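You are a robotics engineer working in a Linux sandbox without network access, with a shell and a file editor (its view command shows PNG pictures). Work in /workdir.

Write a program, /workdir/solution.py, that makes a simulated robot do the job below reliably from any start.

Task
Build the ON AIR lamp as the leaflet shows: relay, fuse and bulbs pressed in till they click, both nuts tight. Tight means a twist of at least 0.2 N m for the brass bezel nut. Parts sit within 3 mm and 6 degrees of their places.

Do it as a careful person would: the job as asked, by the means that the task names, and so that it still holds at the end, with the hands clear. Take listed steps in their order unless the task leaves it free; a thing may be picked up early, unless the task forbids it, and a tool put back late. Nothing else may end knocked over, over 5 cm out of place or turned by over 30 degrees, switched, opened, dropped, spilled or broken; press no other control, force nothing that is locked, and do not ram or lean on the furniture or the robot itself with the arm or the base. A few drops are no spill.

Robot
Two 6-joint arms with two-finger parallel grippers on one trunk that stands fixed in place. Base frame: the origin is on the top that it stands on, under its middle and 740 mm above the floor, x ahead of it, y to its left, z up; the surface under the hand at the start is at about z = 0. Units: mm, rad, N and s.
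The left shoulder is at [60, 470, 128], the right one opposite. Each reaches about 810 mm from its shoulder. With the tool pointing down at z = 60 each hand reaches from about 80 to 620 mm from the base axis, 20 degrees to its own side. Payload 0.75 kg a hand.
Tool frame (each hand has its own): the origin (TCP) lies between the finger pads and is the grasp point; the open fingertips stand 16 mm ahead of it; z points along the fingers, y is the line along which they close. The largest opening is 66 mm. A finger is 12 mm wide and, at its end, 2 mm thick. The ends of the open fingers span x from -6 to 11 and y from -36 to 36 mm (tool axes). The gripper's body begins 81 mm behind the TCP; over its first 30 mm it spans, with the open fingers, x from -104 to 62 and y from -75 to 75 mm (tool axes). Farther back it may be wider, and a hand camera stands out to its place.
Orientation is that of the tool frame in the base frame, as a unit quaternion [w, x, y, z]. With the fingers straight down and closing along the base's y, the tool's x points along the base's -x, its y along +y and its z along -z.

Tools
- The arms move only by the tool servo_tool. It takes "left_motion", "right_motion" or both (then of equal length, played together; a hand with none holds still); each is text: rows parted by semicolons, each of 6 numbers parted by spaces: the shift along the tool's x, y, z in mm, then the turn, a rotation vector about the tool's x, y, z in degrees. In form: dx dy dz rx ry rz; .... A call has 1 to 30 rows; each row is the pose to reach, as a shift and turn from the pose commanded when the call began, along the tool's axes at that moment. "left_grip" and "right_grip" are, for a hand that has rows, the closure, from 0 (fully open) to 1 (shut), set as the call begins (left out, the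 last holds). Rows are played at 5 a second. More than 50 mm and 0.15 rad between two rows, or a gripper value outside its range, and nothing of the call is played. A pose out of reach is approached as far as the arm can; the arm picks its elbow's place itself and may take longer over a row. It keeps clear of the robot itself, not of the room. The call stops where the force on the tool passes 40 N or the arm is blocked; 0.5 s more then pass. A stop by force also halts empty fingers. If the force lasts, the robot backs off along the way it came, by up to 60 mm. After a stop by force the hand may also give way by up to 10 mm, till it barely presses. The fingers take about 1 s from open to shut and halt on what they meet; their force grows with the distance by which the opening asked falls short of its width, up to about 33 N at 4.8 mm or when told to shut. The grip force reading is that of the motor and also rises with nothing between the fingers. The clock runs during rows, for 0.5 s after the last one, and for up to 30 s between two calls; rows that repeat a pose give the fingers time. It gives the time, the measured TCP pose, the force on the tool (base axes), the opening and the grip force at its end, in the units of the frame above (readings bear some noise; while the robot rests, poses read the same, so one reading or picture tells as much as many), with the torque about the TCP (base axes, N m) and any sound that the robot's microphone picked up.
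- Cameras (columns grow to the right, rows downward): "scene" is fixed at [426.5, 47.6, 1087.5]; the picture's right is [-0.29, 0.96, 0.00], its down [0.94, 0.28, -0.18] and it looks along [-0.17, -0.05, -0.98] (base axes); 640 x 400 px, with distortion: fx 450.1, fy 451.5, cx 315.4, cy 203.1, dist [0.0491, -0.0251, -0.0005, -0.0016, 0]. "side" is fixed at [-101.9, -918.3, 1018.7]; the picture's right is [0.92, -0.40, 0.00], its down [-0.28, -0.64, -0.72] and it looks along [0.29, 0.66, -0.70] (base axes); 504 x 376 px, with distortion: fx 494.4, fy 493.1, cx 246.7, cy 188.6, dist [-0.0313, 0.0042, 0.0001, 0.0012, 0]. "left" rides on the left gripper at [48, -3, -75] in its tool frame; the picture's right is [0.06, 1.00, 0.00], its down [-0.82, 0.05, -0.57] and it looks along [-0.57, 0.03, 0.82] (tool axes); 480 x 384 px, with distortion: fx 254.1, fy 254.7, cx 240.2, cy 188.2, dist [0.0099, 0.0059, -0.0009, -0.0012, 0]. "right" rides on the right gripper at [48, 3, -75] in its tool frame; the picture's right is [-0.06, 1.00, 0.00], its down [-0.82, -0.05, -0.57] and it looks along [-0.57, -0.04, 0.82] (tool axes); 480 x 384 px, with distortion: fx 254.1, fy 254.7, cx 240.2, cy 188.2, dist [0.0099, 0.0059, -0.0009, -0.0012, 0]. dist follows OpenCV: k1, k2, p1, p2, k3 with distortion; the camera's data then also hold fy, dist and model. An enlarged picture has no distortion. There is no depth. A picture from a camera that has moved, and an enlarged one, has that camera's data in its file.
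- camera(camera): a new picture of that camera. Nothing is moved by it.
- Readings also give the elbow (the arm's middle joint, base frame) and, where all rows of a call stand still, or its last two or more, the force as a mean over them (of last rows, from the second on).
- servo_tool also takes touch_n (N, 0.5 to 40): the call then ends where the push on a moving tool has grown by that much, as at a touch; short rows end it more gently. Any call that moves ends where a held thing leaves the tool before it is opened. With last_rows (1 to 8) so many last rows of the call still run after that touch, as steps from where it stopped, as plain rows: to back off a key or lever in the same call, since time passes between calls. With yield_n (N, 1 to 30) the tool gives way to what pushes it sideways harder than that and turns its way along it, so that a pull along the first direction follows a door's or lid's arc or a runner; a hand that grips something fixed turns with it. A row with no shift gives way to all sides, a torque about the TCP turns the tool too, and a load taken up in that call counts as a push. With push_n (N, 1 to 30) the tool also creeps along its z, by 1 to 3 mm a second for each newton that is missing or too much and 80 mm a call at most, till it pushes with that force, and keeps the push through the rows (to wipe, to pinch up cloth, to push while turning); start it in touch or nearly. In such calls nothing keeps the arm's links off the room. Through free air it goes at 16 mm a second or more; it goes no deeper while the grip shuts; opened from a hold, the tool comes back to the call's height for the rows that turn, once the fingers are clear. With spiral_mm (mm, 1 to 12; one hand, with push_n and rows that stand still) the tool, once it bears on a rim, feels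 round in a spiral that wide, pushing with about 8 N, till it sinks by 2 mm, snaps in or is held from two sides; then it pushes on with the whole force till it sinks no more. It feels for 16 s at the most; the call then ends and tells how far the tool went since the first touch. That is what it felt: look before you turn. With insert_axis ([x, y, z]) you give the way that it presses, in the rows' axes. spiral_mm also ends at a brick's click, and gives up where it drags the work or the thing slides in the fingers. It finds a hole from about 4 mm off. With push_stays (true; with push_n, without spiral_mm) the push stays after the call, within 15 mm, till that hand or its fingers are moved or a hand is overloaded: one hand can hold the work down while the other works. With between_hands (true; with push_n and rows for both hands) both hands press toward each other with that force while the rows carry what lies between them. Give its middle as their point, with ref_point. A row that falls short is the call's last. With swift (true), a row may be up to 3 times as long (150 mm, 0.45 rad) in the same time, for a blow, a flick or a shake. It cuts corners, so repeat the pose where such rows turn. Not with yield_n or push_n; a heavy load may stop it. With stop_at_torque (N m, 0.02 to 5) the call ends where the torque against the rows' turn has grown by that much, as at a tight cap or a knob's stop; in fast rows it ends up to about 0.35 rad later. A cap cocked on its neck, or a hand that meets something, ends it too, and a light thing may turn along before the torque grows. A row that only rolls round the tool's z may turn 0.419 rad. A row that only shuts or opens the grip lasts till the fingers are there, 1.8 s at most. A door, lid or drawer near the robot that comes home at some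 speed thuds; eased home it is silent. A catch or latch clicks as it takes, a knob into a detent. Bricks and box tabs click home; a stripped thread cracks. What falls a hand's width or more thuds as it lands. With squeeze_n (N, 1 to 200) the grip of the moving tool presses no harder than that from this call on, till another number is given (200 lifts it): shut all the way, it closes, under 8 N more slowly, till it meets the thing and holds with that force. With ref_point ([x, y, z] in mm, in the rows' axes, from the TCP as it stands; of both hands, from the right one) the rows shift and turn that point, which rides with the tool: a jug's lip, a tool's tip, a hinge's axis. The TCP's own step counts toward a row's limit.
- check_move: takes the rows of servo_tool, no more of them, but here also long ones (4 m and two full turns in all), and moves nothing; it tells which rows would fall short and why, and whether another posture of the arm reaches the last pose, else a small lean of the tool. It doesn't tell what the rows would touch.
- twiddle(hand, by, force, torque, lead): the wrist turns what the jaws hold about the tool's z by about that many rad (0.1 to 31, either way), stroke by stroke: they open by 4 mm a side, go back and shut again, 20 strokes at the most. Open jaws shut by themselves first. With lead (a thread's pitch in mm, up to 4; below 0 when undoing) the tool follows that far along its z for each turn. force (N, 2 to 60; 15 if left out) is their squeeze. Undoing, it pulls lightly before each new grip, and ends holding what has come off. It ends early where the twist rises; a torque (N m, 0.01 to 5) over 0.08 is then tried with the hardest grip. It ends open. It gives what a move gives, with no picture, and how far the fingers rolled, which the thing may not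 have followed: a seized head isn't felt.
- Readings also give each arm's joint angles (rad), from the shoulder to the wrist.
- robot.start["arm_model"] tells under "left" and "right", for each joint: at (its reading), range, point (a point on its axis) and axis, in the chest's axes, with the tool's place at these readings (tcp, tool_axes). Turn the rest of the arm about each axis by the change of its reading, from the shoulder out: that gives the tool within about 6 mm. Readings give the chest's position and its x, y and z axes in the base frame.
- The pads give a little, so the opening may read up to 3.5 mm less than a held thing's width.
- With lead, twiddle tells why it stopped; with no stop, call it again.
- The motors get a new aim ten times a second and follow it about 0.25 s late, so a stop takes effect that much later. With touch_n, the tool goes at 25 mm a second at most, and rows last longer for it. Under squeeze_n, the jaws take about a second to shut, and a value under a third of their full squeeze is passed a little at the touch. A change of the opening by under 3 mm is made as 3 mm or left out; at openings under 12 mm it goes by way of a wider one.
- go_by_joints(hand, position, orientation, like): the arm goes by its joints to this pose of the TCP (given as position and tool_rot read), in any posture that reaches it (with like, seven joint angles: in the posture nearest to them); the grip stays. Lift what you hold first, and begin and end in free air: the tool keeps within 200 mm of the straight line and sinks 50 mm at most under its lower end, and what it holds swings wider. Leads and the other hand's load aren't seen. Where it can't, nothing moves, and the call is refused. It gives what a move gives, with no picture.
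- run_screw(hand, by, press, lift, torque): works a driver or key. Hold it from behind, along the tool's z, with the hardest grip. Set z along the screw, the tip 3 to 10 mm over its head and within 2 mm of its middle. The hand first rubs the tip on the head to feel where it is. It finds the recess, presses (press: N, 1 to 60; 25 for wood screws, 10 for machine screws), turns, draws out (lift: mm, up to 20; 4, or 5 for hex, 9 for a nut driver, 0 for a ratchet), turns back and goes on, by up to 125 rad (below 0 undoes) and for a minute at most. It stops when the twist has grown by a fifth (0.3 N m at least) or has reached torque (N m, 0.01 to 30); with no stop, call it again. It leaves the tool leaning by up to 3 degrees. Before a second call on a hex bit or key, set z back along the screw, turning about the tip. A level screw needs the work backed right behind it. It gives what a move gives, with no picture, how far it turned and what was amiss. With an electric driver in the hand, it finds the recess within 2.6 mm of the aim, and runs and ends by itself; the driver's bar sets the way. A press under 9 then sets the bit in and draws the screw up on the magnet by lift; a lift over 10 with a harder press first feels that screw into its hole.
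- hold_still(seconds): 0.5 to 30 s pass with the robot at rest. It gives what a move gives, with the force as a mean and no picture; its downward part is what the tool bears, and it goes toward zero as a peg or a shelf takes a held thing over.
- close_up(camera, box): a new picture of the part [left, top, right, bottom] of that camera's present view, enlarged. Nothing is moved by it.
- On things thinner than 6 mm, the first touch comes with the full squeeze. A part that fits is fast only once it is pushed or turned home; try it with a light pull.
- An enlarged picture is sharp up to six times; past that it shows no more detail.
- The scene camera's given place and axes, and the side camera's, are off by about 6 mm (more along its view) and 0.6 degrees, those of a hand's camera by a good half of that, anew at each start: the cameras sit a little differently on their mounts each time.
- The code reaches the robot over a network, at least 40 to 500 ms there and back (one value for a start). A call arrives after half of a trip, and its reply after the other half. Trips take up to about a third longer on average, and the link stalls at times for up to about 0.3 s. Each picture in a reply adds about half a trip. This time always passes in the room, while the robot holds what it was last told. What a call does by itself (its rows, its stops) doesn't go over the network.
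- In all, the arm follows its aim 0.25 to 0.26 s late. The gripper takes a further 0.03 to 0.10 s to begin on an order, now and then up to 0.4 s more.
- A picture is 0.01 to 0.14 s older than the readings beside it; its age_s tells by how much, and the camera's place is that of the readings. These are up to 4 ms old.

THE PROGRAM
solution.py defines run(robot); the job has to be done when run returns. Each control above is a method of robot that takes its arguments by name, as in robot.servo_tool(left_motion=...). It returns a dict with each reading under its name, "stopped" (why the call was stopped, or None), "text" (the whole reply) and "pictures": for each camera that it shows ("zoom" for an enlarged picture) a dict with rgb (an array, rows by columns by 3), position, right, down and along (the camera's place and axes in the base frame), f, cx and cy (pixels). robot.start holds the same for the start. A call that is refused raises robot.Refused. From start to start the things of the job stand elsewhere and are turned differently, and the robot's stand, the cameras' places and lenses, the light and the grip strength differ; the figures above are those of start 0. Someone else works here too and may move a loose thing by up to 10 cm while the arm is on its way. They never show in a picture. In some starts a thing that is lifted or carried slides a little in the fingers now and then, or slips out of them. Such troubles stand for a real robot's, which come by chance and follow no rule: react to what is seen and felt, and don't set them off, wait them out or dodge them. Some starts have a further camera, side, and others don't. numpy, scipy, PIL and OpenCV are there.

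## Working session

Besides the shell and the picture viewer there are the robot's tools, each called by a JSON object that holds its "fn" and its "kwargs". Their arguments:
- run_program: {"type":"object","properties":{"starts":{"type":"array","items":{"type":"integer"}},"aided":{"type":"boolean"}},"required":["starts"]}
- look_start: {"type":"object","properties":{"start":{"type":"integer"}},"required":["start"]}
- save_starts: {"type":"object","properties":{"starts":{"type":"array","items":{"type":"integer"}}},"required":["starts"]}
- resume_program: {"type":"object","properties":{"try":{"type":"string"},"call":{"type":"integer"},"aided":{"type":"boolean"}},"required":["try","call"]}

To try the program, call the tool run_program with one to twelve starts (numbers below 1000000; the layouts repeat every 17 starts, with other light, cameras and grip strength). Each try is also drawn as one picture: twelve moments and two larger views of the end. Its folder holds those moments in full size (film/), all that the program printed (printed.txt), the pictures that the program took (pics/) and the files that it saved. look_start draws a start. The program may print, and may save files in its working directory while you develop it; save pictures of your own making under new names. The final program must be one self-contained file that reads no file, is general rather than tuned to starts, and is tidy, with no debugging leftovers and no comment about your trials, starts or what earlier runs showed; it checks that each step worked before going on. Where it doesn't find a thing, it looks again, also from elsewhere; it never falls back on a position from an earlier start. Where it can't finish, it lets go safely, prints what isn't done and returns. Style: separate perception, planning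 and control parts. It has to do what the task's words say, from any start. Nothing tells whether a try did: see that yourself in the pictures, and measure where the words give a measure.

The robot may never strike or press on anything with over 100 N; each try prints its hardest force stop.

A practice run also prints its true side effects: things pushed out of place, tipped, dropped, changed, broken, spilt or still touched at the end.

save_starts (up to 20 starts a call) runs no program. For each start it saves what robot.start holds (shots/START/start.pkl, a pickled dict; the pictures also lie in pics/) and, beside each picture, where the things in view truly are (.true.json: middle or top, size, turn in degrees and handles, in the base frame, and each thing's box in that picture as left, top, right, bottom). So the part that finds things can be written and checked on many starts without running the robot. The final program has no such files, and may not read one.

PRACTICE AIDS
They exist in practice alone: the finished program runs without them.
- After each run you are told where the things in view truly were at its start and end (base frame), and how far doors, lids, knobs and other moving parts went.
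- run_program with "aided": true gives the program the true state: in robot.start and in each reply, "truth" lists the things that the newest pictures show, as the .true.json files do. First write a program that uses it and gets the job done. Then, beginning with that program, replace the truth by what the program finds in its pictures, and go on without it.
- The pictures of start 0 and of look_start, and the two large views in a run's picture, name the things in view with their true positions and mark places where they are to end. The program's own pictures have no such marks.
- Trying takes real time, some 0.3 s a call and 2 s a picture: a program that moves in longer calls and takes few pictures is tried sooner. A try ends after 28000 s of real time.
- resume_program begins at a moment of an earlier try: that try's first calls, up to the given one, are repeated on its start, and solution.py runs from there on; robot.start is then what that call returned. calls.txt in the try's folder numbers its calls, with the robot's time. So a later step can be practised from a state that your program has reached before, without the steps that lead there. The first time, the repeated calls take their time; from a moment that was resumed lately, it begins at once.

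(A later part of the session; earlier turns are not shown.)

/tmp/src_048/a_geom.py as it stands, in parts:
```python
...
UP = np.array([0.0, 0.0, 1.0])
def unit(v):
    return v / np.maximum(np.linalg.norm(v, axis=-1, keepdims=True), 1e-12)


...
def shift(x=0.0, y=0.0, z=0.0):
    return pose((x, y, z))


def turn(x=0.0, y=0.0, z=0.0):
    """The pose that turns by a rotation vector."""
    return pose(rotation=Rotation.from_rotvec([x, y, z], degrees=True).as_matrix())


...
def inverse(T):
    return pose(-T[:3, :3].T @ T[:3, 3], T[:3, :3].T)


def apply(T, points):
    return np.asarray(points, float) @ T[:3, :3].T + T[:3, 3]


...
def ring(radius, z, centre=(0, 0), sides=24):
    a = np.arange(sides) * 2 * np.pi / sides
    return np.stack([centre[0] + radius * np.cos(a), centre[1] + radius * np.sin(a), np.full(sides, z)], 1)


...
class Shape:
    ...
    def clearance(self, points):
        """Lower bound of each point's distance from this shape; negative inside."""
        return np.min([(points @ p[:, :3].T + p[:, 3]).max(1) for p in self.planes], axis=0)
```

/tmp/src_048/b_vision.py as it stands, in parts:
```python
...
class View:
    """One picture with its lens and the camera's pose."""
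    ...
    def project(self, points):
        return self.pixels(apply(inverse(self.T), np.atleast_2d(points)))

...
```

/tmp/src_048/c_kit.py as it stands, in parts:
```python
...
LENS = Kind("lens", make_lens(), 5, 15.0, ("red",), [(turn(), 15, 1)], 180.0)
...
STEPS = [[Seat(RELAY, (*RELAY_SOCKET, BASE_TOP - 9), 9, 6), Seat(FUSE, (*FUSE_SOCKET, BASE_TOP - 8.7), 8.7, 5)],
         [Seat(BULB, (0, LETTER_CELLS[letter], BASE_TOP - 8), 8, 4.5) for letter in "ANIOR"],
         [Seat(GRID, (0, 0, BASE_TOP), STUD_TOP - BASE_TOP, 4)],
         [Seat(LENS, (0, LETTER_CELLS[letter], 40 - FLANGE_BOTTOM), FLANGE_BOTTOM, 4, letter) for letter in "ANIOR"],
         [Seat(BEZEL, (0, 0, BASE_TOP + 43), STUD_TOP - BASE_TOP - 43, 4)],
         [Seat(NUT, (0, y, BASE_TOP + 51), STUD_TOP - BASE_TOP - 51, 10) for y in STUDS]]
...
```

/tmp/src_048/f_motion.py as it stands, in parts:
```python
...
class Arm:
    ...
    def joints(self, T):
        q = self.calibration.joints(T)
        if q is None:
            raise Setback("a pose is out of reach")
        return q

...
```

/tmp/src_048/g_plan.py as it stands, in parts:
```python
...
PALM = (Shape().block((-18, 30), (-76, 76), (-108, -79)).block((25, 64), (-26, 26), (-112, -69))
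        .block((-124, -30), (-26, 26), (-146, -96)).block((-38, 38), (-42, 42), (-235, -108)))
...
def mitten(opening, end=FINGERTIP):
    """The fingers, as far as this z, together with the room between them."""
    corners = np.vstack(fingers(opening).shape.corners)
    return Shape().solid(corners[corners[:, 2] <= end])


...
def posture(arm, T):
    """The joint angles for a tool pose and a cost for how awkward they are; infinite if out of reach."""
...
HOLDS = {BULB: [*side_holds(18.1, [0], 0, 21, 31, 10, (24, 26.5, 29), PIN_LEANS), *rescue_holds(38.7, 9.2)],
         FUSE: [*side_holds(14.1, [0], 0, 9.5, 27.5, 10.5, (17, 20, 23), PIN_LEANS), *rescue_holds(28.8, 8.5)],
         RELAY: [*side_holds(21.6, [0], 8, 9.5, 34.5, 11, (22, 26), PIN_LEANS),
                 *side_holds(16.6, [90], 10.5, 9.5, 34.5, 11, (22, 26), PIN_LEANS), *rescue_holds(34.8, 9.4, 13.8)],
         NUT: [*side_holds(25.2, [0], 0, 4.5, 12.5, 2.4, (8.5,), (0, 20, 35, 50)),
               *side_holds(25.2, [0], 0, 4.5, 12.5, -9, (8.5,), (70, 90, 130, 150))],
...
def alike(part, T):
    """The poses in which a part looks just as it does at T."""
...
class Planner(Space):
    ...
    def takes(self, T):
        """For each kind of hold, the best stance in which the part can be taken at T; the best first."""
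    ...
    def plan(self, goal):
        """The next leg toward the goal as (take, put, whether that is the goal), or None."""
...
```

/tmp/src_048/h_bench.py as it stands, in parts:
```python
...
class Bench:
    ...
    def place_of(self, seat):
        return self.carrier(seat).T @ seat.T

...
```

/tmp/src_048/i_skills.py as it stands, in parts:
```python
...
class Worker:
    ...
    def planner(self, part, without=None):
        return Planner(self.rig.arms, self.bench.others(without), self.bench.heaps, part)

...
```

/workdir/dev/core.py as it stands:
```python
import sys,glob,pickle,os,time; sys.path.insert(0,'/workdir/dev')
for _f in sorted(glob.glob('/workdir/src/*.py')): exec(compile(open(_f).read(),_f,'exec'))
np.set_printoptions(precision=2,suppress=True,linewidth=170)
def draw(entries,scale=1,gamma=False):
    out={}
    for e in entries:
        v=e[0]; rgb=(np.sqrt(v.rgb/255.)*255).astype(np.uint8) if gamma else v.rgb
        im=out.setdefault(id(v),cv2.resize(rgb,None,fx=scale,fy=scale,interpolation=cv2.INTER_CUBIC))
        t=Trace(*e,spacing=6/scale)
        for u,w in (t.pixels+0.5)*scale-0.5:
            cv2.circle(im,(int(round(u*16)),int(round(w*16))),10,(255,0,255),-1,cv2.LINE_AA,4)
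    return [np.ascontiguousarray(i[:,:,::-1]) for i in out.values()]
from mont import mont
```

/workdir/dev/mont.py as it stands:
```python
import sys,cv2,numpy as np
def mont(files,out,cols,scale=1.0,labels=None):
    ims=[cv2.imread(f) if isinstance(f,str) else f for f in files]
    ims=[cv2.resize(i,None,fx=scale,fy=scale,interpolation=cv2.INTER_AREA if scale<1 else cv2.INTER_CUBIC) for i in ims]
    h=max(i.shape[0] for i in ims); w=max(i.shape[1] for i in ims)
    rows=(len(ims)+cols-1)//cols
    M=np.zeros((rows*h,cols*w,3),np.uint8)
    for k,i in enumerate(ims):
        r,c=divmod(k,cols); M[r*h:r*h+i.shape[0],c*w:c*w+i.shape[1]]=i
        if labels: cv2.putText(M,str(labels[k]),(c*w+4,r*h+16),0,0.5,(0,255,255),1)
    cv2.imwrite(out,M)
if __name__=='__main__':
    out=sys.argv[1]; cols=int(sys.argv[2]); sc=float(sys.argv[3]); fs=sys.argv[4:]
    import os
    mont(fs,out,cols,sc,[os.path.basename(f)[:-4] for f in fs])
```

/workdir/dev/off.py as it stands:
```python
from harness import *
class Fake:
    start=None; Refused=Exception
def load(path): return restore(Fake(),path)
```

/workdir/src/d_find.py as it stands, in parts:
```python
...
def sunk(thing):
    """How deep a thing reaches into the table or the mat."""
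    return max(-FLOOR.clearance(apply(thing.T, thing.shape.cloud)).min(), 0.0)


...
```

```bash
cd /workdir/dev; cat > t208.py <<'EOF'
from off import *
import core
c=sorted(glob.glob('/workdir/runs/046_start2020/ck*.pkl'))
job=load(c[12][len('/workdir/runs/'):])
b=job.bench
print([str(t) for t in b.things if t.fitted], [ (h.corners[0].min(0).round(),h.corners[0].max(0).round()) for h in b.heaps])
b.heaps=[]
lens=[t for t in b.things if t.letter=='O'][0]
seat=[s for s in STEPS[3] if s.letter=='O'][0]
arm=job.rig.arms[1]
print(arm.shoulder, np.degrees(arm.chain.limits).round(), arm.chain.lengths)
for yaw in (115,25,-65+0):
  for tilt in (0,12,16):
    T=shift(-90-4,-386+4,17)@turn(*(np.cross(UP,unit(np.array([-1,-0.3,0])))*tilt))@turn(z=yaw)@shift(z=-11)
    lens.T=T
    p=job.worker.planner(lens)
    print(yaw,tilt,'sunk',round(sunk(lens),1),len(p.takes(T)),p.plan(b.place_of(seat)) is not None)
    if tilt==12:
      for depths in HOLDS[LENS]:
        for hold in depths[:1]:
          for TT in alike(lens,T):
            tool=TT@hold.G
            q=arm.calibration.joints(tool)
            print('   ',hold.width,hold.lean,None if q is None else np.degrees(q).round(),round(posture(arm,tool)[1],1),'palm',round(p.room.clearance(PALM,tool,30),1),'roots',round(p.room.clearance(mitten(55,-16),tool,30),1))
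EOF
python t208.py
```

```text
['base', 'grid', 'lens A', 'lens N', 'lens I', 'relay', 'fuse', 'bulb', 'bulb', 'bulb', 'bulb', 'bulb'] [(array([ -49., -674.,    0.]), array([ 173., -459.,   90.]))]
[-204.27 -500.59  128.  ] [[-175.  175.]
 [-104.   70.]
 [   2.  178.]
 [-175.  175.]
 [-105.  126.]
 [-175.  175.]] [np.float64(305.8790774145888), np.float64(300.04258031152847), np.float64(199.7188774252449)]
115 0 sunk 4.0 4 True
115 12 sunk 0.6 2 True
    41.6 0 [  65.  -32.  160.  -17.   43. -131.] 0.1 palm -68.4 roots 7.8
    41.6 0 [ 64. -31. 159. -17.  43.  48.] 0.0 palm -32.3 roots -0.9
    41.6 0 [ 64. -31. 159. -17.  43.  48.] 0.0 palm -32.3 roots -0.9
    41.6 0 [  65.  -32.  160.  -17.   43. -131.] 0.1 palm -68.4 roots 7.8
    41.6 12 [  80.  -38.  166.  -35.   42. -103.] 0.1 palm -69.2 roots -9.6
    41.6 12 [ 55. -22. 153.  -6.  50.  32.] 0.0 palm -11.9 roots 17.7
    41.6 12 [ 79. -38. 165. -35.  42.  75.] 0.1 palm -51.3 roots -18.3
    41.6 12 [  55.  -24.  153.   -6.   50. -147.] 0.1 palm -61.0 roots 26.8
    41.6 25 [106. -36. 171. -54.  50. -64.] 0.1 palm -76.7 roots -26.8
    41.6 25 [ 48. -12. 146.  -1.  59.  22.] 0.0 palm 5.9 roots 30
    41.6 25 [103. -37. 171. -55.  49. 114.] 0.2 palm -74.7 roots -33.9
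    41.6 25 [  49.  -13.  146.   -1.   59. -157.] 0.1 palm -41.8 roots 30
    41.6 0 [ 64. -31. 159. -17.  43.  48.] 0.0 palm -32.3 roots -0.9
    41.6 0 [  65.  -32.  160.  -17.   43. -131.] 0.1 palm -68.4 roots 7.8
    41.6 0 [  65.  -32.  160.  -17.   43. -131.] 0.1 palm -68.4 roots 7.8
    41.6 0 [ 64. -31. 159. -17.  43.  48.] 0.0 palm -32.3 roots -0.9
    41.6 12 [ 55. -22. 153.  -6.  50.  32.] 0.0 palm -11.9 roots 17.7
    41.6 12 [  80.  -38.  166.  -35.   42. -103.] 0.1 palm -69.2 roots -9.6
    41.6 12 [  55.  -24.  153.   -6.   50. -147.] 0.1 palm -61.0 roots 26.8
    41.6 12 [ 79. -38. 165. -35.  42.  75.] 0.1 palm -51.3 roots -18.3
    41.6 25 [ 48. -12. 146.  -1.  59.  22.] 0.0 palm 5.9 roots 30
    41.6 25 [106. -36. 171. -54.  50. -64.] 0.1 palm -76.7 roots -26.8
    41.6 25 [  49.  -13.  146.   -1.   59. -157.] 0.1 palm -41.8 roots 30
    41.6 25 [103. -37. 171. -55.  49. 114.] 0.2 palm -74.7 roots -33.9
    37.2 0 [ 65. -31. 159. -17.  43. -41.] 0.0 palm -44.4 roots -17.0
    37.2 0 [ 64. -32. 160. -17.  43. 138.] 0.1 palm -40.2 roots -12.3
    37.2 0 [ 64. -32. 160. -17.  43. 138.] 0.1 palm -40.2 roots -12.3
    37.2 0 [ 65. -31. 159. -17.  43. -41.] 0.0 palm -44.4 roots -17.0
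    37.2 12 [ 77. -21. 155. -27.  51. -21.] 0.0 palm -28.8 roots -7.0
    37.2 12 [ 44. -37. 163.   5.  39. 102.] 0.0 palm -51.9 roots -20.4
    37.2 12 [ 76. -23. 155. -27.  52. 158.] 0.2 palm -22.2 roots -2.2
    37.2 12 [ 46. -37. 163.   4.  39. -75.] 0.0 palm -53.5 roots -21.8
    37.2 25 [ 85. -10. 149. -31.  61. -10.] 0.0 palm -11.0 roots 2.1
    37.2 25 [ 19. -34. 165.  30.  45.  58.] 0.0 palm -53.6 roots -21.7
    37.2 25 [ 84. -11. 150. -31.  61. 170.] 0.2 palm -18.4 roots 8.5
    37.2 25 [  21.  -35.  165.   30.   45. -119.] 0.1 palm -53.6 roots -22.2
    37.2 0 [ 64. -32. 160. -17.  43. 138.] 0.1 palm -40.2 roots -12.3
    37.2 0 [ 65. -31. 159. -17.  43. -41.] 0.0 palm -44.4 roots -17.0
    37.2 0 [ 65. -31. 159. -17.  43. -41.] 0.0 palm -44.4 roots -17.0
    37.2 0 [ 64. -32. 160. -17.  43. 138.] 0.1 palm -40.2 roots -12.3
    37.2 12 [ 44. -37. 163.   5.  39. 102.] 0.0 palm -51.9 roots -20.4
    37.2 12 [ 77. -21. 155. -27.  51. -21.] 0.0 palm -28.8 roots -7.0
    37.2 12 [ 46. -37. 163.   4.  39. -75.] 0.0 palm -53.5 roots -21.8
    37.2 12 [ 76. -23. 155. -27.  52. 158.] 0.2 palm -22.2 roots -2.2
    37.2 25 [ 19. -34. 165.  30.  45.  58.] 0.0 palm -53.6 roots -21.7
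    37.2 25 [ 85. -10. 149. -31.  61. -10.] 0.0 palm -11.0 roots 2.1
    37.2 25 [  21.  -35.  165.   30.   45. -119.] 0.1 palm -53.6 roots -22.2
    37.2 25 [ 84. -11. 150. -31.  61. 170.] 0.2 palm -18.4 roots 8.5
115 16 sunk 0.2 0 False
25 0 sunk 4.0 4 True
25 12 sunk 0.8 2 True
    41.6 0 [ 65. -31. 159. -17.  43. -41.] 0.0 palm -44.4 roots -17.0
    41.6 0 [ 64. -32. 160. -17.  43. 138.] 0.1 palm -40.2 roots -12.3
    41.6 0 [ 64. -32. 160. -17.  43. 138.] 0.1 palm -40.2 roots -12.3
    41.6 0 [ 65. -31. 159. -17.  43. -41.] 0.0 palm -44.4 roots -17.0
    41.6 12 [ 77. -21. 155. -27.  51. -21.] 0.0 palm -28.8 roots -7.0
    41.6 12 [ 44. -37. 163.   5.  39. 102.] 0.0 palm -51.9 roots -20.4
    41.6 12 [ 76. -23. 155. -27.  52. 158.] 0.2 palm -22.2 roots -2.2
    41.6 12 [ 46. -37. 163.   4.  39. -75.] 0.0 palm -53.5 roots -21.8
    41.6 25 [ 85. -10. 149. -31.  61. -10.] 0.0 palm -11.0 roots 2.1
    41.6 25 [ 19. -34. 165.  30.  45.  58.] 0.0 palm -53.6 roots -21.7
    41.6 25 [ 84. -11. 150. -31.  61. 170.] 0.2 palm -18.4 roots 8.5
    41.6 25 [  21.  -35.  165.   30.   45. -119.] 0.1 palm -53.6 roots -22.2
    41.6 0 [ 64. -32. 160. -17.  43. 138.] 0.1 palm -40.2 roots -12.3
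    41.6 0 [ 65. -31. 159. -17.  43. -41.] 0.0 palm -44.4 roots -17.0
    41.6 0 [ 65. -31. 159. -17.  43. -41.] 0.0 palm -44.4 roots -17.0
    41.6 0 [ 64. -32. 160. -17.  43. 138.] 0.1 palm -40.2 roots -12.3
    41.6 12 [ 44. -37. 163.   5.  39. 102.] 0.0 palm -51.9 roots -20.4
    41.6 12 [ 77. -21. 155. -27.  51. -21.] 0.0 palm -28.8 roots -7.0
    41.6 12 [ 46. -37. 163.   4.  39. -75.] 0.0 palm -53.5 roots -21.8
    41.6 12 [ 76. -23. 155. -27.  52. 158.] 0.2 palm -22.2 roots -2.2
    41.6 25 [ 19. -34. 165.  30.  45.  58.] 0.0 palm -53.6 roots -21.7
    41.6 25 [ 85. -10. 149. -31.  61. -10.] 0.0 palm -11.0 roots 2.1
    41.6 25 [  21.  -35.  165.   30.   45. -119.] 0.1 palm -53.6 roots -22.2
    41.6 25 [ 84. -11. 150. -31.  61. 170.] 0.2 palm -18.4 roots 8.5
    37.2 0 [ 64. -31. 159. -17.  43.  48.] 0.0 palm -32.3 roots -0.9
    37.2 0 [  65.  -32.  160.  -17.   43. -131.] 0.1 palm -68.4 roots 7.8
    37.2 0 [  65.  -32.  160.  -17.   43. -131.] 0.1 palm -68.4 roots 7.8
    37.2 0 [ 64. -31. 159. -17.  43.  48.] 0.0 palm -32.3 roots -0.9
    37.2 12 [ 55. -22. 153.  -6.  50.  32.] 0.0 palm -11.9 roots 17.7
    37.2 12 [  80.  -38.  166.  -35.   42. -103.] 0.1 palm -69.2 roots -9.6
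    37.2 12 [  55.  -24.  153.   -6.   50. -147.] 0.1 palm -61.0 roots 26.8
    37.2 12 [ 79. -38. 165. -35.  42.  75.] 0.1 palm -51.3 roots -18.3
    37.2 25 [ 48. -12. 146.  -1.  59.  22.] 0.0 palm 5.9 roots 30
    37.2 25 [106. -36. 171. -54.  50. -64.] 0.1 palm -76.7 roots -26.8
    37.2 25 [  49.  -13.  146.   -1.   59. -157.] 0.1 palm -41.8 roots 30
    37.2 25 [103. -37. 171. -55.  49. 114.] 0.2 palm -74.7 roots -33.9
    37.2 0 [  65.  -32.  160.  -17.   43. -131.] 0.1 palm -68.4 roots 7.8
    37.2 0 [ 64. -31. 159. -17.  43.  48.] 0.0 palm -32.3 roots -0.9
    37.2 0 [ 64. -31. 159. -17.  43.  48.] 0.0 palm -32.3 roots -0.9
    37.2 0 [  65.  -32.  160.  -17.   43. -131.] 0.1 palm -68.4 roots 7.8
    37.2 12 [  80.  -38.  166.  -35.   42. -103.] 0.1 palm -69.2 roots -9.6
    37.2 12 [ 55. -22. 153.  -6.  50.  32.] 0.0 palm -11.9 roots 17.7
    37.2 12 [ 79. -38. 165. -35.  42.  75.] 0.1 palm -51.3 roots -18.3
    37.2 12 [  55.  -24.  153.   -6.   50. -147.] 0.1 palm -61.0 roots 26.8
    37.2 25 [106. -36. 171. -54.  50. -64.] 0.1 palm -76.7 roots -26.8
    37.2 25 [ 48. -12. 146.  -1.  59.  22.] 0.0 palm 5.9 roots 30
    37.2 25 [103. -37. 171. -55.  49. 114.] 0.2 palm -74.7 roots -33.9
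    37.2 25 [  49.  -13.  146.   -1.   59. -157.] 0.1 palm -41.8 roots 30
25 16 sunk 1.0 0 False
-65 0 sunk 4.0 4 True
-65 12 sunk 0.6 2 True
    41.6 0 [ 64. -31. 159. -17.  43.  48.] 0.0 palm -32.3 roots -0.9
    41.6 0 [  65.  -32.  160.  -17.   43. -131.] 0.1 palm -68.4 roots 7.8
    41.6 0 [  65.  -32.  160.  -17.   43. -131.] 0.1 palm -68.4 roots 7.8
    41.6 0 [ 64. -31. 159. -17.  43.  48.] 0.0 palm -32.3 roots -0.9
    41.6 12 [ 55. -22. 153.  -6.  50.  32.] 0.0 palm -11.9 roots 17.7
    41.6 12 [  80.  -38.  166.  -35.   42. -103.] 0.1 palm -69.2 roots -9.6
    41.6 12 [  55.  -24.  153.   -6.   50. -147.] 0.1 palm -61.0 roots 26.8
    41.6 12 [ 79. -38. 165. -35.  42.  75.] 0.1 palm -51.3 roots -18.3
    41.6 25 [ 48. -12. 146.  -1.  59.  22.] 0.0 palm 5.9 roots 30
    41.6 25 [106. -36. 171. -54.  50. -64.] 0.1 palm -76.7 roots -26.8
    41.6 25 [  49.  -13.  146.   -1.   59. -157.] 0.1 palm -41.8 roots 30
    41.6 25 [103. -37. 171. -55.  49. 114.] 0.2 palm -74.7 roots -33.9
    41.6 0 [  65.  -32.  160.  -17.   43. -131.] 0.1 palm -68.4 roots 7.8
    41.6 0 [ 64. -31. 159. -17.  43.  48.] 0.0 palm -32.3 roots -0.9
    41.6 0 [ 64. -31. 159. -17.  43.  48.] 0.0 palm -32.3 roots -0.9
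    41.6 0 [  65.  -32.  160.  -17.   43. -131.] 0.1 palm -68.4 roots 7.8
    41.6 12 [  80.  -38.  166.  -35.   42. -103.] 0.1 palm -69.2 roots -9.6
    41.6 12 [ 55. -22. 153.  -6.  50.  32.] 0.0 palm -11.9 roots 17.7
    41.6 12 [ 79. -38. 165. -35.  42.  75.] 0.1 palm -51.3 roots -18.3
    41.6 12 [  55.  -24.  153.   -6.   50. -147.] 0.1 palm -61.0 roots 26.8
    41.6 25 [106. -36. 171. -54.  50. -64.] 0.1 palm -76.7 roots -26.8
    41.6 25 [ 48. -12. 146.  -1.  59.  22.] 0.0 palm 5.9 roots 30
    41.6 25 [103. -37. 171. -55.  49. 114.] 0.2 palm -74.7 roots -33.9
    41.6 25 [  49.  -13.  146.   -1.   59. -157.] 0.1 palm -41.8 roots 30
    37.2 0 [ 64. -32. 160. -17.  43. 138.] 0.1 palm -40.2 roots -12.3
    37.2 0 [ 65. -31. 159. -17.  43. -41.] 0.0 palm -44.4 roots -17.0
    37.2 0 [ 65. -31. 159. -17.  43. -41.] 0.0 palm -44.4 roots -17.0
    37.2 0 [ 64. -32. 160. -17.  43. 138.] 0.1 palm -40.2 roots -12.3
    37.2 12 [ 44. -37. 163.   5.  39. 102.] 0.0 palm -51.9 roots -20.4
    37.2 12 [ 77. -21. 155. -27.  51. -21.] 0.0 palm -28.8 roots -7.0
    37.2 12 [ 46. -37. 163.   4.  39. -75.] 0.0 palm -53.5 roots -21.8
    37.2 12 [ 76. -23. 155. -27.  52. 158.] 0.2 palm -22.2 roots -2.2
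    37.2 25 [ 19. -34. 165.  30.  45.  58.] 0.0 palm -53.6 roots -21.7
    37.2 25 [ 85. -10. 149. -31.  61. -10.] 0.0 palm -11.0 roots 2.1
    37.2 25 [  21.  -35.  165.   30.   45. -119.] 0.1 palm -53.6 roots -22.2
    37.2 25 [ 84. -11. 150. -31.  61. 170.] 0.2 palm -18.4 roots 8.5
    37.2 0 [ 65. -31. 159. -17.  43. -41.] 0.0 palm -44.4 roots -17.0
    37.2 0 [ 64. -32. 160. -17.  43. 138.] 0.1 palm -40.2 roots -12.3
    37.2 0 [ 64. -32. 160. -17.  43. 138.] 0.1 palm -40.2 roots -12.3
    37.2 0 [ 65. -31. 159. -17.  43. -41.] 0.0 palm -44.4 roots -17.0
    37.2 12 [ 77. -21. 155. -27.  51. -21.] 0.0 palm -28.8 roots -7.0
    37.2 12 [ 44. -37. 163.   5.  39. 102.] 0.0 palm -51.9 roots -20.4
    37.2 12 [ 76. -23. 155. -27.  52. 158.] 0.2 palm -22.2 roots -2.2
    37.2 12 [ 46. -37. 163.   4.  39. -75.] 0.0 palm -53.5 roots -21.8
    37.2 25 [ 85. -10. 149. -31.  61. -10.] 0.0 palm -11.0 roots 2.1
    37.2 25 [ 19. -34. 165.  30.  45.  58.] 0.0 palm -53.6 roots -21.7
    37.2 25 [ 84. -11. 150. -31.  61. 170.] 0.2 palm -18.4 roots 8.5
    37.2 25 [  21.  -35.  165.   30.   45. -119.] 0.1 palm -53.6 roots -22.2
-65 16 sunk 0.2 0 False
```

```bash
cd /workdir/dev; cat > ped.py <<'EOF'
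from off import *
import json
def pic(path):
    d=json.load(open(path+'.json')); d['rgb']=cv2.imread(path+'.png')[:,:,::-1].copy(); return View(d)
def draw(path,k,profile,out,centres=((60,-470),(60,470))):
    v=pic(path); v.T=v.given
    im=cv2.resize(v.rgb[:,:,::-1],None,fx=k,fy=k,interpolation=cv2.INTER_CUBIC)
    im=(255*(im/255.)**0.6).astype(np.uint8)
    for c in centres:
      for r,z,col in profile:
        P=ring(r,z,c,sides=96); cam=apply(inverse(v.T),P); ok=cam[:,2]>20
        px=(v.project(P)+0.5)*k-0.5
        for (u,w),o in zip(px,ok):
            if o and abs(u)<5000 and abs(w)<5000: cv2.circle(im,(int(u),int(w)),1,col,-1)
    cv2.imwrite(out,im); return im
if __name__=='__main__':
    prof=[(108,0,(0,0,255)),(108,210,(0,0,255)),(100,20,(0,255,0)),(60,80,(255,0,0)),(60,150,(255,255,0))]
    a=draw('/workdir/runs/048_start208/pics/862_right',3,prof,'/tmp/a.png')
    b=draw('/workdir/runs/048_start208/pics/000_side',3,prof,'/tmp/b.png')
EOF
python ped.py
```

```text
(no output)
```

View /tmp/a.png

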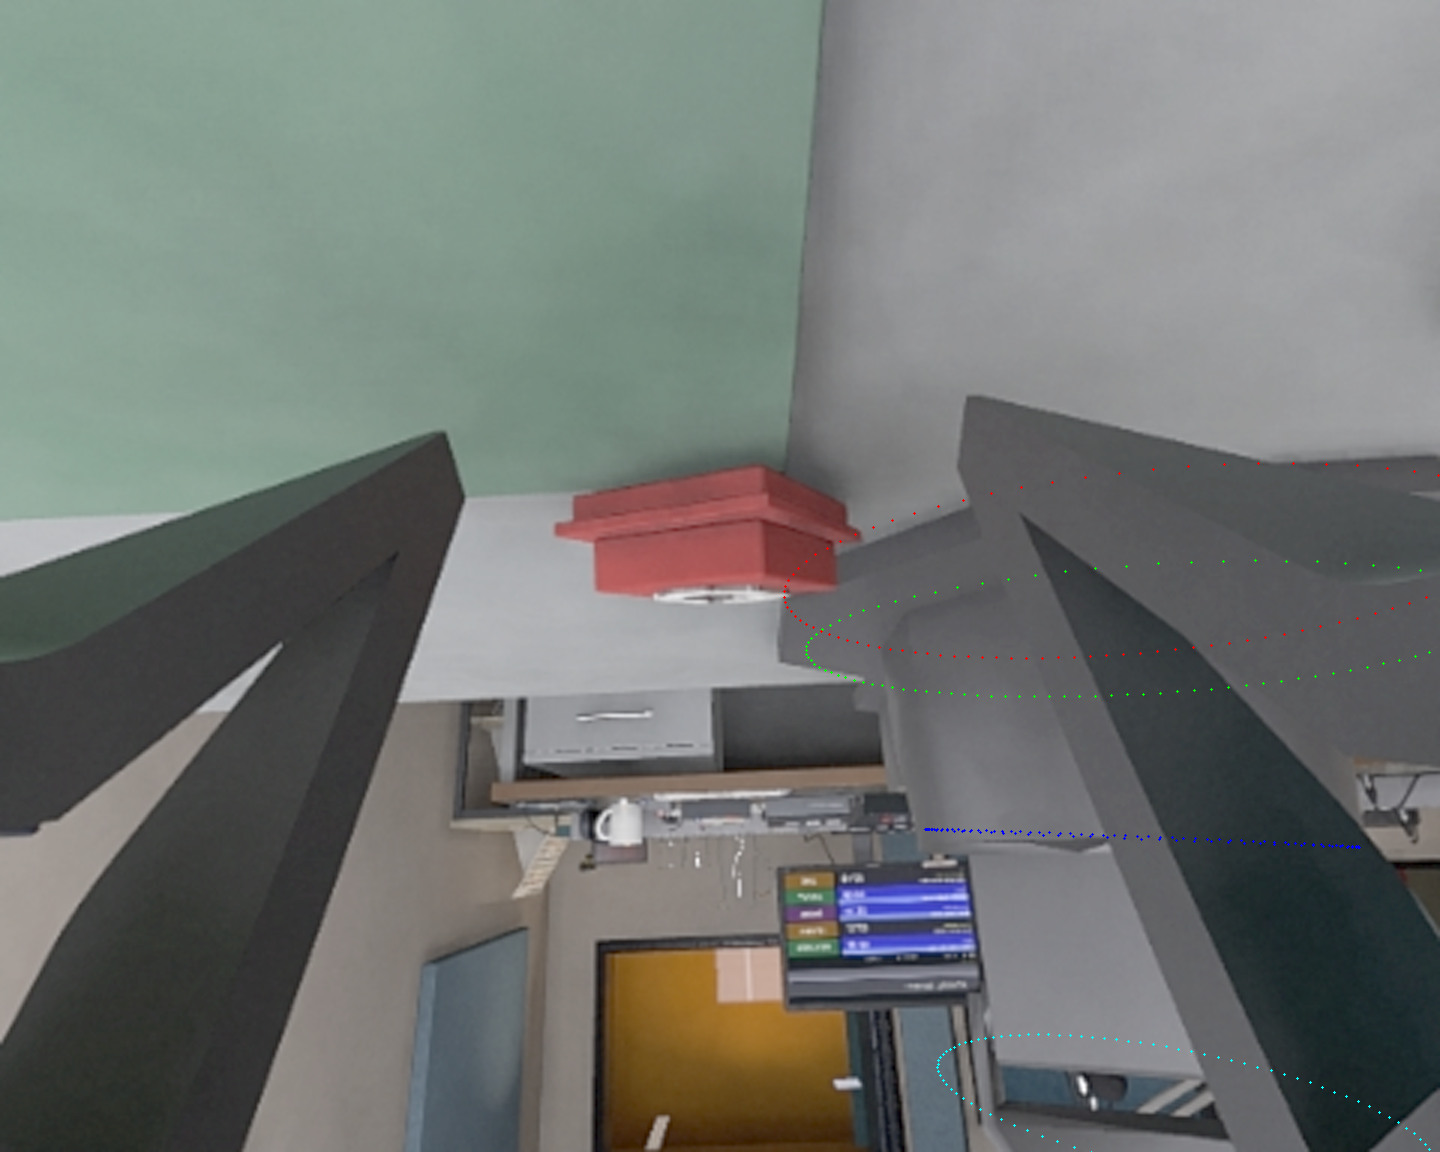

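View /tmp/b.png

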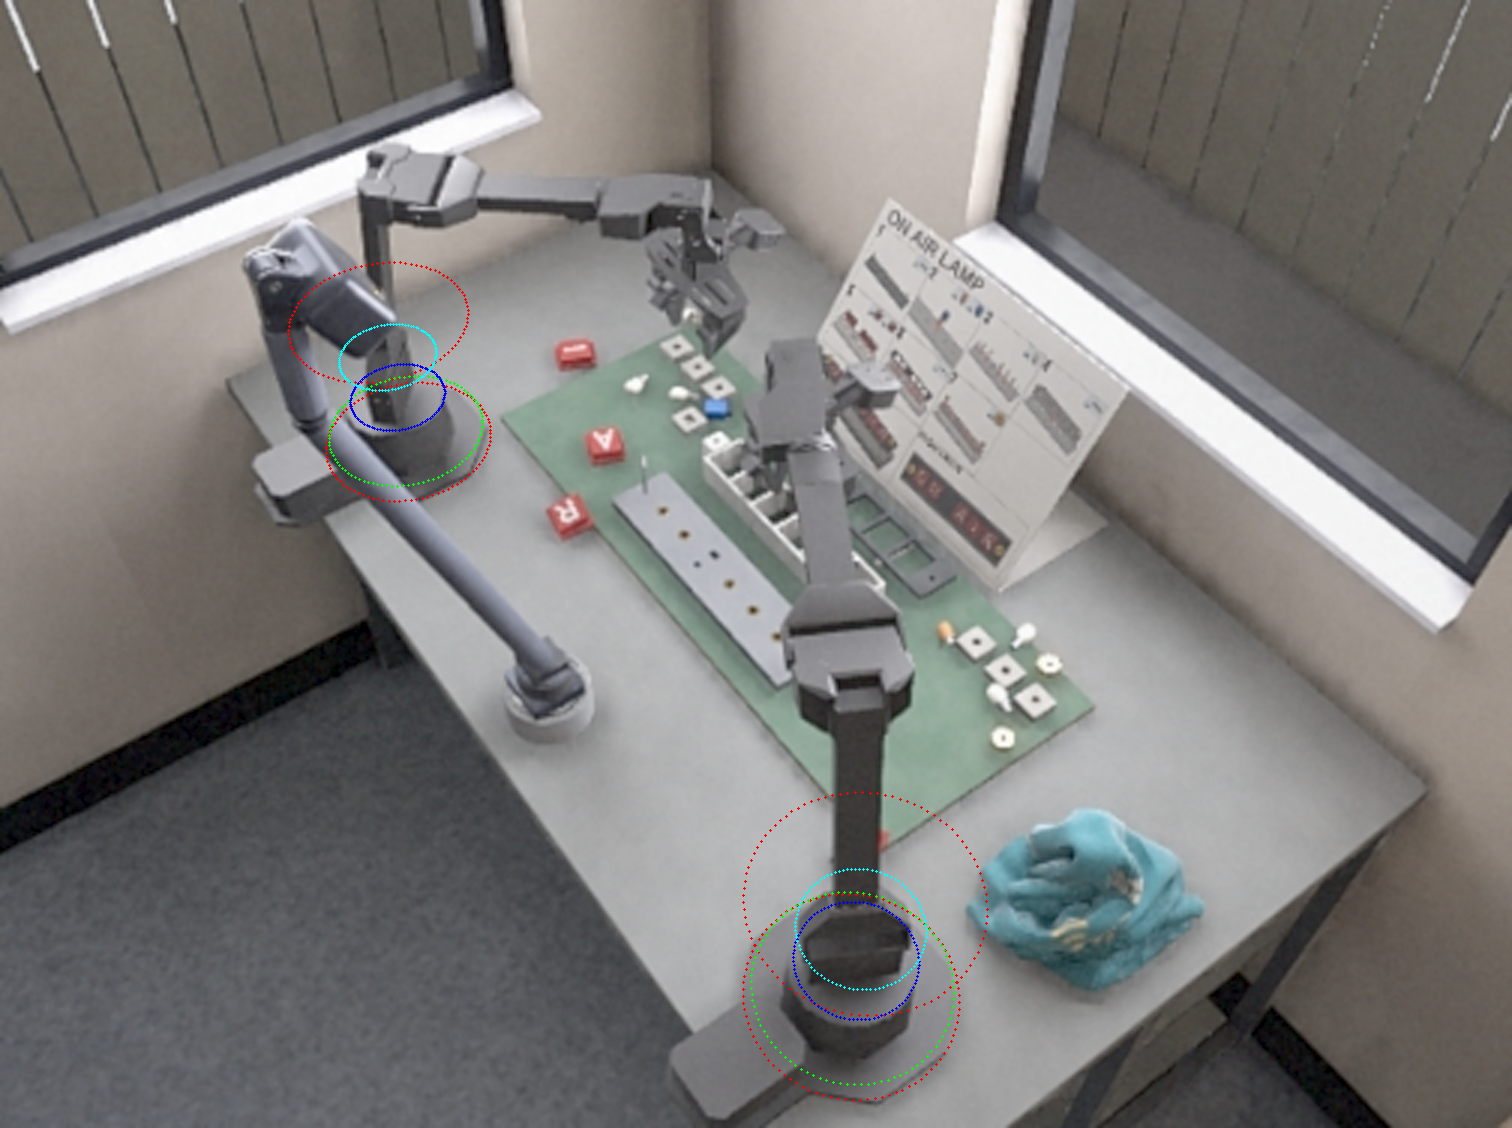

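```bash
cd /workdir; ls shots | wc -l; ls shots/1000 shots/1000/pics; python - <<'EOF'
import json,glob,numpy as np
rows=[]
for d in sorted(glob.glob('/workdir/shots/*')):
    seen={}
    for f in glob.glob(d+'/pics/*.true.json'):
        J=json.load(open(f))
        for t in (J['things'] if isinstance(J,dict) else J):
            seen[t['name']+str(np.round(t.get('middle',t.get('top',[0,0,0])),-1))]=t
    for t in seen.values():
        p=np.array(t.get('middle',t.get('top')))
        dist=min(np.hypot(p[0]-60,p[1]-s*470) for s in (1,-1))
        rows.append((round(dist),d.split('/')[-1],t['name'],p.round().tolist(),round(np.hypot(p[0],p[1]))))
rows.sort()
for r in rows[:25]: print(r)
print('trunk'); 
for r in sorted(rows,key=lambda r:r[4])[:10]: print(r)
EOF
```

```text
117
shots/1000:
pics
start.pkl

shots/1000/pics:
000_left.json
000_left.png
000_left.true.json
000_right.json
000_right.png
000_right.true.json
000_scene.json
000_scene.png
000_scene.true.json
000_side.json
000_side.png
000_side.true.jsonTraceback (most recent call last):
  File "<stdin>", line 11, in <module>
  File "<stdin>", line 11, in <genexpr>
IndexError: too many indices for array: array is 0-dimensional, but 1 were indexed
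```

```bash
cd /workdir; cat src/f_motion.py
```

```text
# ======================================================================================
# Control, part 2: moving the soft arms. Each joint trails its command by a sag and by a
# friction band, so the commands lead the wanted angles by what the readings have shown.
# ======================================================================================

class Setback(Exception):
    """A step did not work; the caller looks again and tries anew."""


class OutOfView(Setback):
    """An arm has no way to a view of a part."""


def quaternion(T):
    x, y, z, w = Rotation.from_matrix(T[:3, :3]).as_quat()
    return [float(w), float(x), float(y), float(z)]


JOINT_GRAIN, JOINT_SCATTER = np.radians(0.03), np.radians(0.12)
STIFFNESS = np.array([80.0, 265.0, 265.0, 67.0, 67.0, 9.5])  # N m for each radian that a joint trails.


class Trail:
    """How far each joint's command must lead it: an offset, a share of its load, and its friction."""

    def __init__(self, chain):
        self.chain = chain
        self.terms = np.radians([[0, 0, 0.13], [0, -0.13, 0.66], [0, -0.16, 0.38],
                                 [0, -0.5, 0.1], [0, -0.3, 0.2], [0, 0, 0.17]])
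        spread = np.radians([[0.03, 0, 0.05], [0.2, 0.04, 0.15], [0.15, 0.06, 0.1],
                             [0.05, 0.5, 0.05], [0.05, 0.3, 0.07], [0.05, 0, 0.07]])
        self.covariance = np.array([np.diag(row ** 2) for row in spread])

    def features(self, q, way):
        return np.stack([np.ones(6), self.chain.weight_torques(q), way * np.ones(6)], 1)

    def lead(self, q, way=0.0):
        return (self.terms * self.features(q, way)).sum(1)

    def learn(self, q, way, lead):
        for j, f in enumerate(self.features(q, way)):
            if way[j]:
                self.covariance[j, 0, 0] += np.radians(0.02) ** 2
                gain = self.covariance[j] @ f / (f @ self.covariance[j] @ f + JOINT_SCATTER ** 2)
                self.terms[j] += gain * np.clip(lead[j] - self.terms[j] @ f, -0.008, 0.008)
                self.covariance[j] -= np.outer(gain, f @ self.covariance[j])


class Arm:
    """The state of one arm: what it reads and what it was told."""

    def __init__(self, name, start):
        self.name, self.side = name, 1 if name == "left" else -1
        self.chain = Chain(start["arm_model"][name], np.array(start["chest position"]))
        self.trail = Trail(self.chain)
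        self.read(start)
        self.aim, self.aim_known = self.q + self.trail.lead(self.q), False
        mount = inverse(self.chain.forward(self.q)) @ View(start["pictures"][name]).given
        self.calibration = Calibration(self.chain, np.eye(4), mount)

    def read(self, reply):
        """Takes in a reply; the joint angles are sharpened with the finer reading of the tool's place."""
        self.all_joints = np.array(reply[self.name + "_joint angles"], float)
        q = self.all_joints[JOINTS]
        w, x, y, z = reply[self.name + "_tool_rot"]
        read = pose(reply[self.name + "_position"], Rotation.from_quat([x, y, z, w]).as_matrix())
        weights = np.r_[np.full(3, 1 / 0.12), np.full(3, 1 / np.radians(0.06))]
        error = difference(read, self.chain.forward(q))
        J = self.chain.jacobian(q) * weights[:, None]
        self.q = q + np.linalg.solve(J.T @ J + np.eye(6) / 0.0005 ** 2,
                                     J.T @ (weights * np.r_[error[:3], np.radians(error[3:])]))
        self.width = float(reply[self.name + "_grip_width"])
        self.force = np.array(reply[self.name + "_wrist_force"], float)  # DEV
        self.torque = np.array(reply[self.name + "_ft_torque"], float)

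    @property
    def tool(self):
        return self.calibration.tool(self.q)

    @property
    def shoulder(self):
        return apply(self.calibration.base, self.chain.shoulder)

    @property
    def roll(self):
        """The last joint's angle about the tool's z, in degrees."""
        return np.degrees(self.chain.sense * self.q[5])

    @property
    def twist(self):
        """The torque about the tool's z (N m) by the last joint's give, without its friction."""
        return STIFFNESS[5] * (self.chain.sense * (self.aim - self.q)[5] - self.trail.terms[5, 2])

    def joints(self, T):
        q = self.calibration.joints(T)
        if q is None:
            raise Setback("a pose is out of reach")
        return q

    def commands(self, path):
        """The commands that draw the joints along a path of angles, and the way each turns last."""
        aims, before, way = [], self.q, np.zeros(6)
        for q in path:
            moving = np.abs(q - before) > JOINT_GRAIN
            way, before = np.where(moving, np.sign(q - before), way), np.where(moving, q, before)
            aims.append(before + self.trail.lead(before, way))
        return aims, way

    def correction(self, goal, weights, point):
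        """The joint step toward a pose that turns as few joints as it can, since each adds scatter."""
        tool = self.tool
        error = difference(goal @ shift(*point), tool @ shift(*point)) * weights
        J = np.stack([difference(self.calibration.tool(self.q + d) @ shift(*point), tool @ shift(*point))
                      for d in np.eye(6) * 1e-3], 1) * 1e3 * weights[:, None]
        best = (np.inf, None)
        for chosen in list(itertools.product((False, True), repeat=6))[1:]:
            part, step = J[:, chosen], np.zeros(6)
            step[list(chosen)] = np.linalg.solve(part.T @ part + 100 * np.eye(sum(chosen)), part.T @ error)
            cost = ((error - J @ step) ** 2).sum() + 0.25 * ((part * JOINT_SCATTER) ** 2).sum()
            best = min(best, (cost, step), key=lambda pair: pair[0])
        return best[1], np.linalg.norm(error)

    def pushing(self, T, point, force):
        """The command with which the tool, held up at T, pushes straight down with a point that rides with it."""
        q, tool = self.joints(T), self.calibration.tool
        torques = force * np.array([apply(tool(q) - tool(q + d), point)[2] for d in np.eye(6) * 1e-3])
        return q + self.trail.lead(q, 0.5 * np.tanh(torques / 0.3)) + torques / STIFFNESS

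    def paced(self, aims):
        """These commands, with more put in between wherever a row would step too far."""
        rows = []
        for a, b in zip([self.aim] + aims, aims):
            step = difference(self.chain.forward(b), self.chain.forward(a))
            size = max(np.linalg.norm(step[:3]) / 45, np.linalg.norm(step[3:]) / (8 if (a - b)[:5].any() else 23.5))
            rows += list(np.linspace(a, b, int(size) + 2)[1:])
        return rows

    def rows(self, aims):
        to_command = inverse(self.chain.forward(self.aim))
        return ";".join(" ".join(f"{v:.3f}" for v in to_vector(to_command @ self.chain.forward(aim)))
                        for aim in aims)


class Rig:
    """Both arms, the cameras and the microphone; a click is put down to the subject of the work in hand."""

    def __init__(self, robot):
        self.robot, self.subject, self.clicked = robot, None, set()
        self.arms = [Arm(name, robot.start) for name in ("left", "right")]
        self.gains = {name: white_balance(robot.start["pictures"][name]) for name in ("scene", "left", "right")}

    def call(self, tool, **arguments):
        try:
            self.reply = getattr(self.robot, tool)(**arguments)
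        except self.robot.Refused as refusal:
            raise Setback(f"{tool} was refused: {refusal}")
        for arm in self.arms:
            arm.read(self.reply)
        if any(line.startswith("heard") and ("snap" in line or "click" in line)
               for line in self.reply["text"].splitlines()):
            self.clicked.add(self.subject)
        dev_call(self, tool, arguments)  # DEV
        return self.reply

    def play(self, arm, aims, grip=None, **options):
        """Sends one arm its commands, joint angles for each row; gives why it was stopped, or None."""
        aims = arm.paced(list(aims))
        if grip is not None:
            options[arm.name + "_grip"] = float(np.clip(1 - grip / WIDEST, 0, 1))
        for first in range(0, len(aims), 30):
            part = aims[first:first + 30]
            stopped = self.call("servo_tool", **{arm.name + "_motion": arm.rows(part)}, **options)["stopped"]
            arm.aim = part[-1]
            if stopped or "push_n" in options:
                arm.aim, arm.aim_known = arm.q, False
                self.resume(arm)
            if stopped:
                return stopped
        return None

    def resume(self, arm):
        """After a call that set its own commands, gives the arm one that the program knows, where it stands."""
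        if not arm.aim_known:
            aim = arm.q + arm.trail.lead(arm.q)
            before = arm.tool  # DEV
            T = arm.chain.forward(aim)
            with contextlib.suppress(Setback):
                self.call("go_by_joints", hand=arm.name, position=[float(v) for v in T[:3, 3]],
                          orientation=quaternion(T), like=[float(v) for v in arm.all_joints])
                arm.aim, arm.aim_known = aim, True
            dev_note("resume", arm.aim_known, difference(arm.tool, before)[:3])  # DEV

    def follow(self, arm, path, free=True, **options):
        """Draws an arm along a path of joint angles; in free air the trail is learnt from it."""
        (aims, way), before = arm.commands(path), arm.q
        stopped = self.play(arm, aims + aims[-1:], **options)
        if stopped:
            raise Setback(f"the arm was stopped: {stopped}")
        if np.abs(arm.q - arm.aim).max() > 0.08:
            arm.aim_known = False
            self.resume(arm)
            raise Setback("the arm fell short of its way")
        if free and arm.aim_known:
            arm.trail.learn(arm.q, way * (way * (arm.q - before) > 3 * JOINT_GRAIN), arm.aim - arm.q)

    def glide(self, arm, goal, stride=20.0, **options):
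        """Moves the tool along a straight line."""
        v = difference(goal, arm.tool)
        count = int(np.ceil(max(np.linalg.norm(v[:3]) / stride, np.linalg.norm(v[3:]) / 4, 1)))
        self.follow(arm, [arm.joints(moved(arm.tool, v * k / count)) for k in range(1, count + 1)], **options)

    def settle(self, arm, goal, tolerance, point, weights=(1, 1, 0.6, 0.4, 0.4, 0.4), tries=12):
        """Corrects the tool until a point that rides with it is where the goal has it; gives the error left."""
        extra = np.zeros(6)
        for attempt in range(tries + 1):
            (step, error), before = arm.correction(goal, np.array(weights), point), arm.q
            if error < tolerance * (1 + 0.05 * attempt) or attempt == tries:
                SETTLES.append((attempt, error))  # DEV
                return error
            extra = extra * (extra * step > 0)
            stopped = self.play(arm, [arm.q + step + arm.trail.lead(arm.q, np.sign(step)) + extra])
            if stopped:
                raise Setback(f"the arm was stopped: {stopped}")
            stuck = np.abs(arm.q - before) < 0.4 * np.abs(step)
            extra = stuck * np.clip(extra + np.sign(step) * 0.7 * JOINT_SCATTER, -0.008, 0.008)

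    def push(self, arm, T, point, force):
        """Builds up a push straight down."""
        aim = arm.pushing(T, point, force)
        self.play(arm, list(np.linspace(arm.aim, aim, 4)[1:]) + [aim] * 2)

    def relax(self, arm):
        """Takes off whatever the tool pushes with, where it stands."""
        self.play(arm, [arm.q + arm.trail.lead(arm.q)] * 2)

    def swing(self, arm, stops):
        """Turns the joints evenly from one set of angles to the next."""
        path = []
        for a, b in zip([arm.q] + stops, stops):
            tools = [arm.chain.forward(a + share * (b - a)) for share in np.linspace(0, 1, 13)]
            steps = np.array([difference(T, before) for before, T in zip(tools, tools[1:])])
            pace = max(np.linalg.norm(steps[:, :3], axis=1).max() / 32, np.linalg.norm(steps[:, 3:], axis=1).max() / 6)
            count = int(np.ceil(12 * pace * 1.2)) + 1
            ease = np.interp(np.arange(1, count + 1) / count, [0, 0.15, 0.85, 1], [0, 0.09, 0.91, 1])
            path += [a + share * (b - a) for share in ease]
        self.follow(arm, path)

    def grip(self, arm, width):
        """Sets the opening while the arm stands still."""
        self.play(arm, [arm.aim] * 3, grip=width)

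    def roll(self, arm, angle, stride, **options):
        """Turns the hand about its own axis by the last joint alone; gives why it was stopped, or None."""
        step = np.eye(6)[5] * arm.chain.sense * np.radians(angle)
        count = int(np.ceil(abs(angle) / stride))
        return self.play(arm, [arm.aim + step * min(k / count, 1) for k in range(1, count + 3)], **options)

    def picture(self, camera, box=None):
        if box is None:
            picture = self.robot.camera(camera=camera)["pictures"][camera]
        else:
            picture = self.robot.close_up(camera=camera, box=[int(v) for v in box])["pictures"]["zoom"]
        return dict(picture, gains=self.gains[camera])


TRAILS, SETTLES = [], []  # DEV
def dev_call(rig, tool, arguments):  # DEV
    rig.count = getattr(rig, "count", 0) + 1  # DEV
    extra = [l for l in rig.reply["text"].split("\n") if not l.startswith(("left_", "right_", "chest", "time_s", "left joints", "right joints", "stops so far"))]  # DEV
    far = [(a.name, np.degrees(a.q).round(0), np.degrees(a.aim - a.q).round(1)) for a in rig.arms if tool == "hold_still" and np.abs(a.aim - a.q).max() > 0.05]  # DEV
    if extra or far: print("   [%.0f %s] %s %s" % (rig.reply["time_s"], tool, " | ".join(extra)[:400], far or ""))  # DEV
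```

```bash
cd /workdir; head -c 900 shots/1000/pics/000_scene.true.json
```

```text
{"time_s": 0.0, "things": [{"name": "white reflector grid", "centre": [370.0, 35.0, 32.0], "size": [340.0, 58.0, 43.0], "yaw": -90.0, "tilt": 0, "foot_top_z": [10.0, 53.0], "box": [219, 125, 341, 180]}, {"name": "red letter lens", "centre": [284.0, -181.0, 21.0], "size": [47.0, 55.0, 22.0], "yaw": 82.0, "tilt": 0, "foot_top_z": [10.0, 32.0], "box": [353, 148, 374, 168]}, {"name": "red letter lens", "centre": [162.0, -147.0, 16.0], "size": [47.0, 55.0, 21.0], "yaw": -154.0, "tilt": 12, "foot_top_z": [-1.0, 33.0], "box": [354, 188, 380, 214]}, {"name": "red letter lens", "centre": [146.0, 247.0, 11.0], "size": [47.0, 55.0, 21.0], "yaw": 110.0, "tilt": 0, "foot_top_z": [0.0, 21.0], "box": [218, 240, 244, 267]}, {"name": "red letter lens", "centre": [314.0, 453.0, 17.0], "size": [47.0, 55.0, 21.0], "yaw": 117.0, "tilt": 13, "foot_top_z": [-1.0, 35.0]}, {"name": "red letter lens", "centre": [
```

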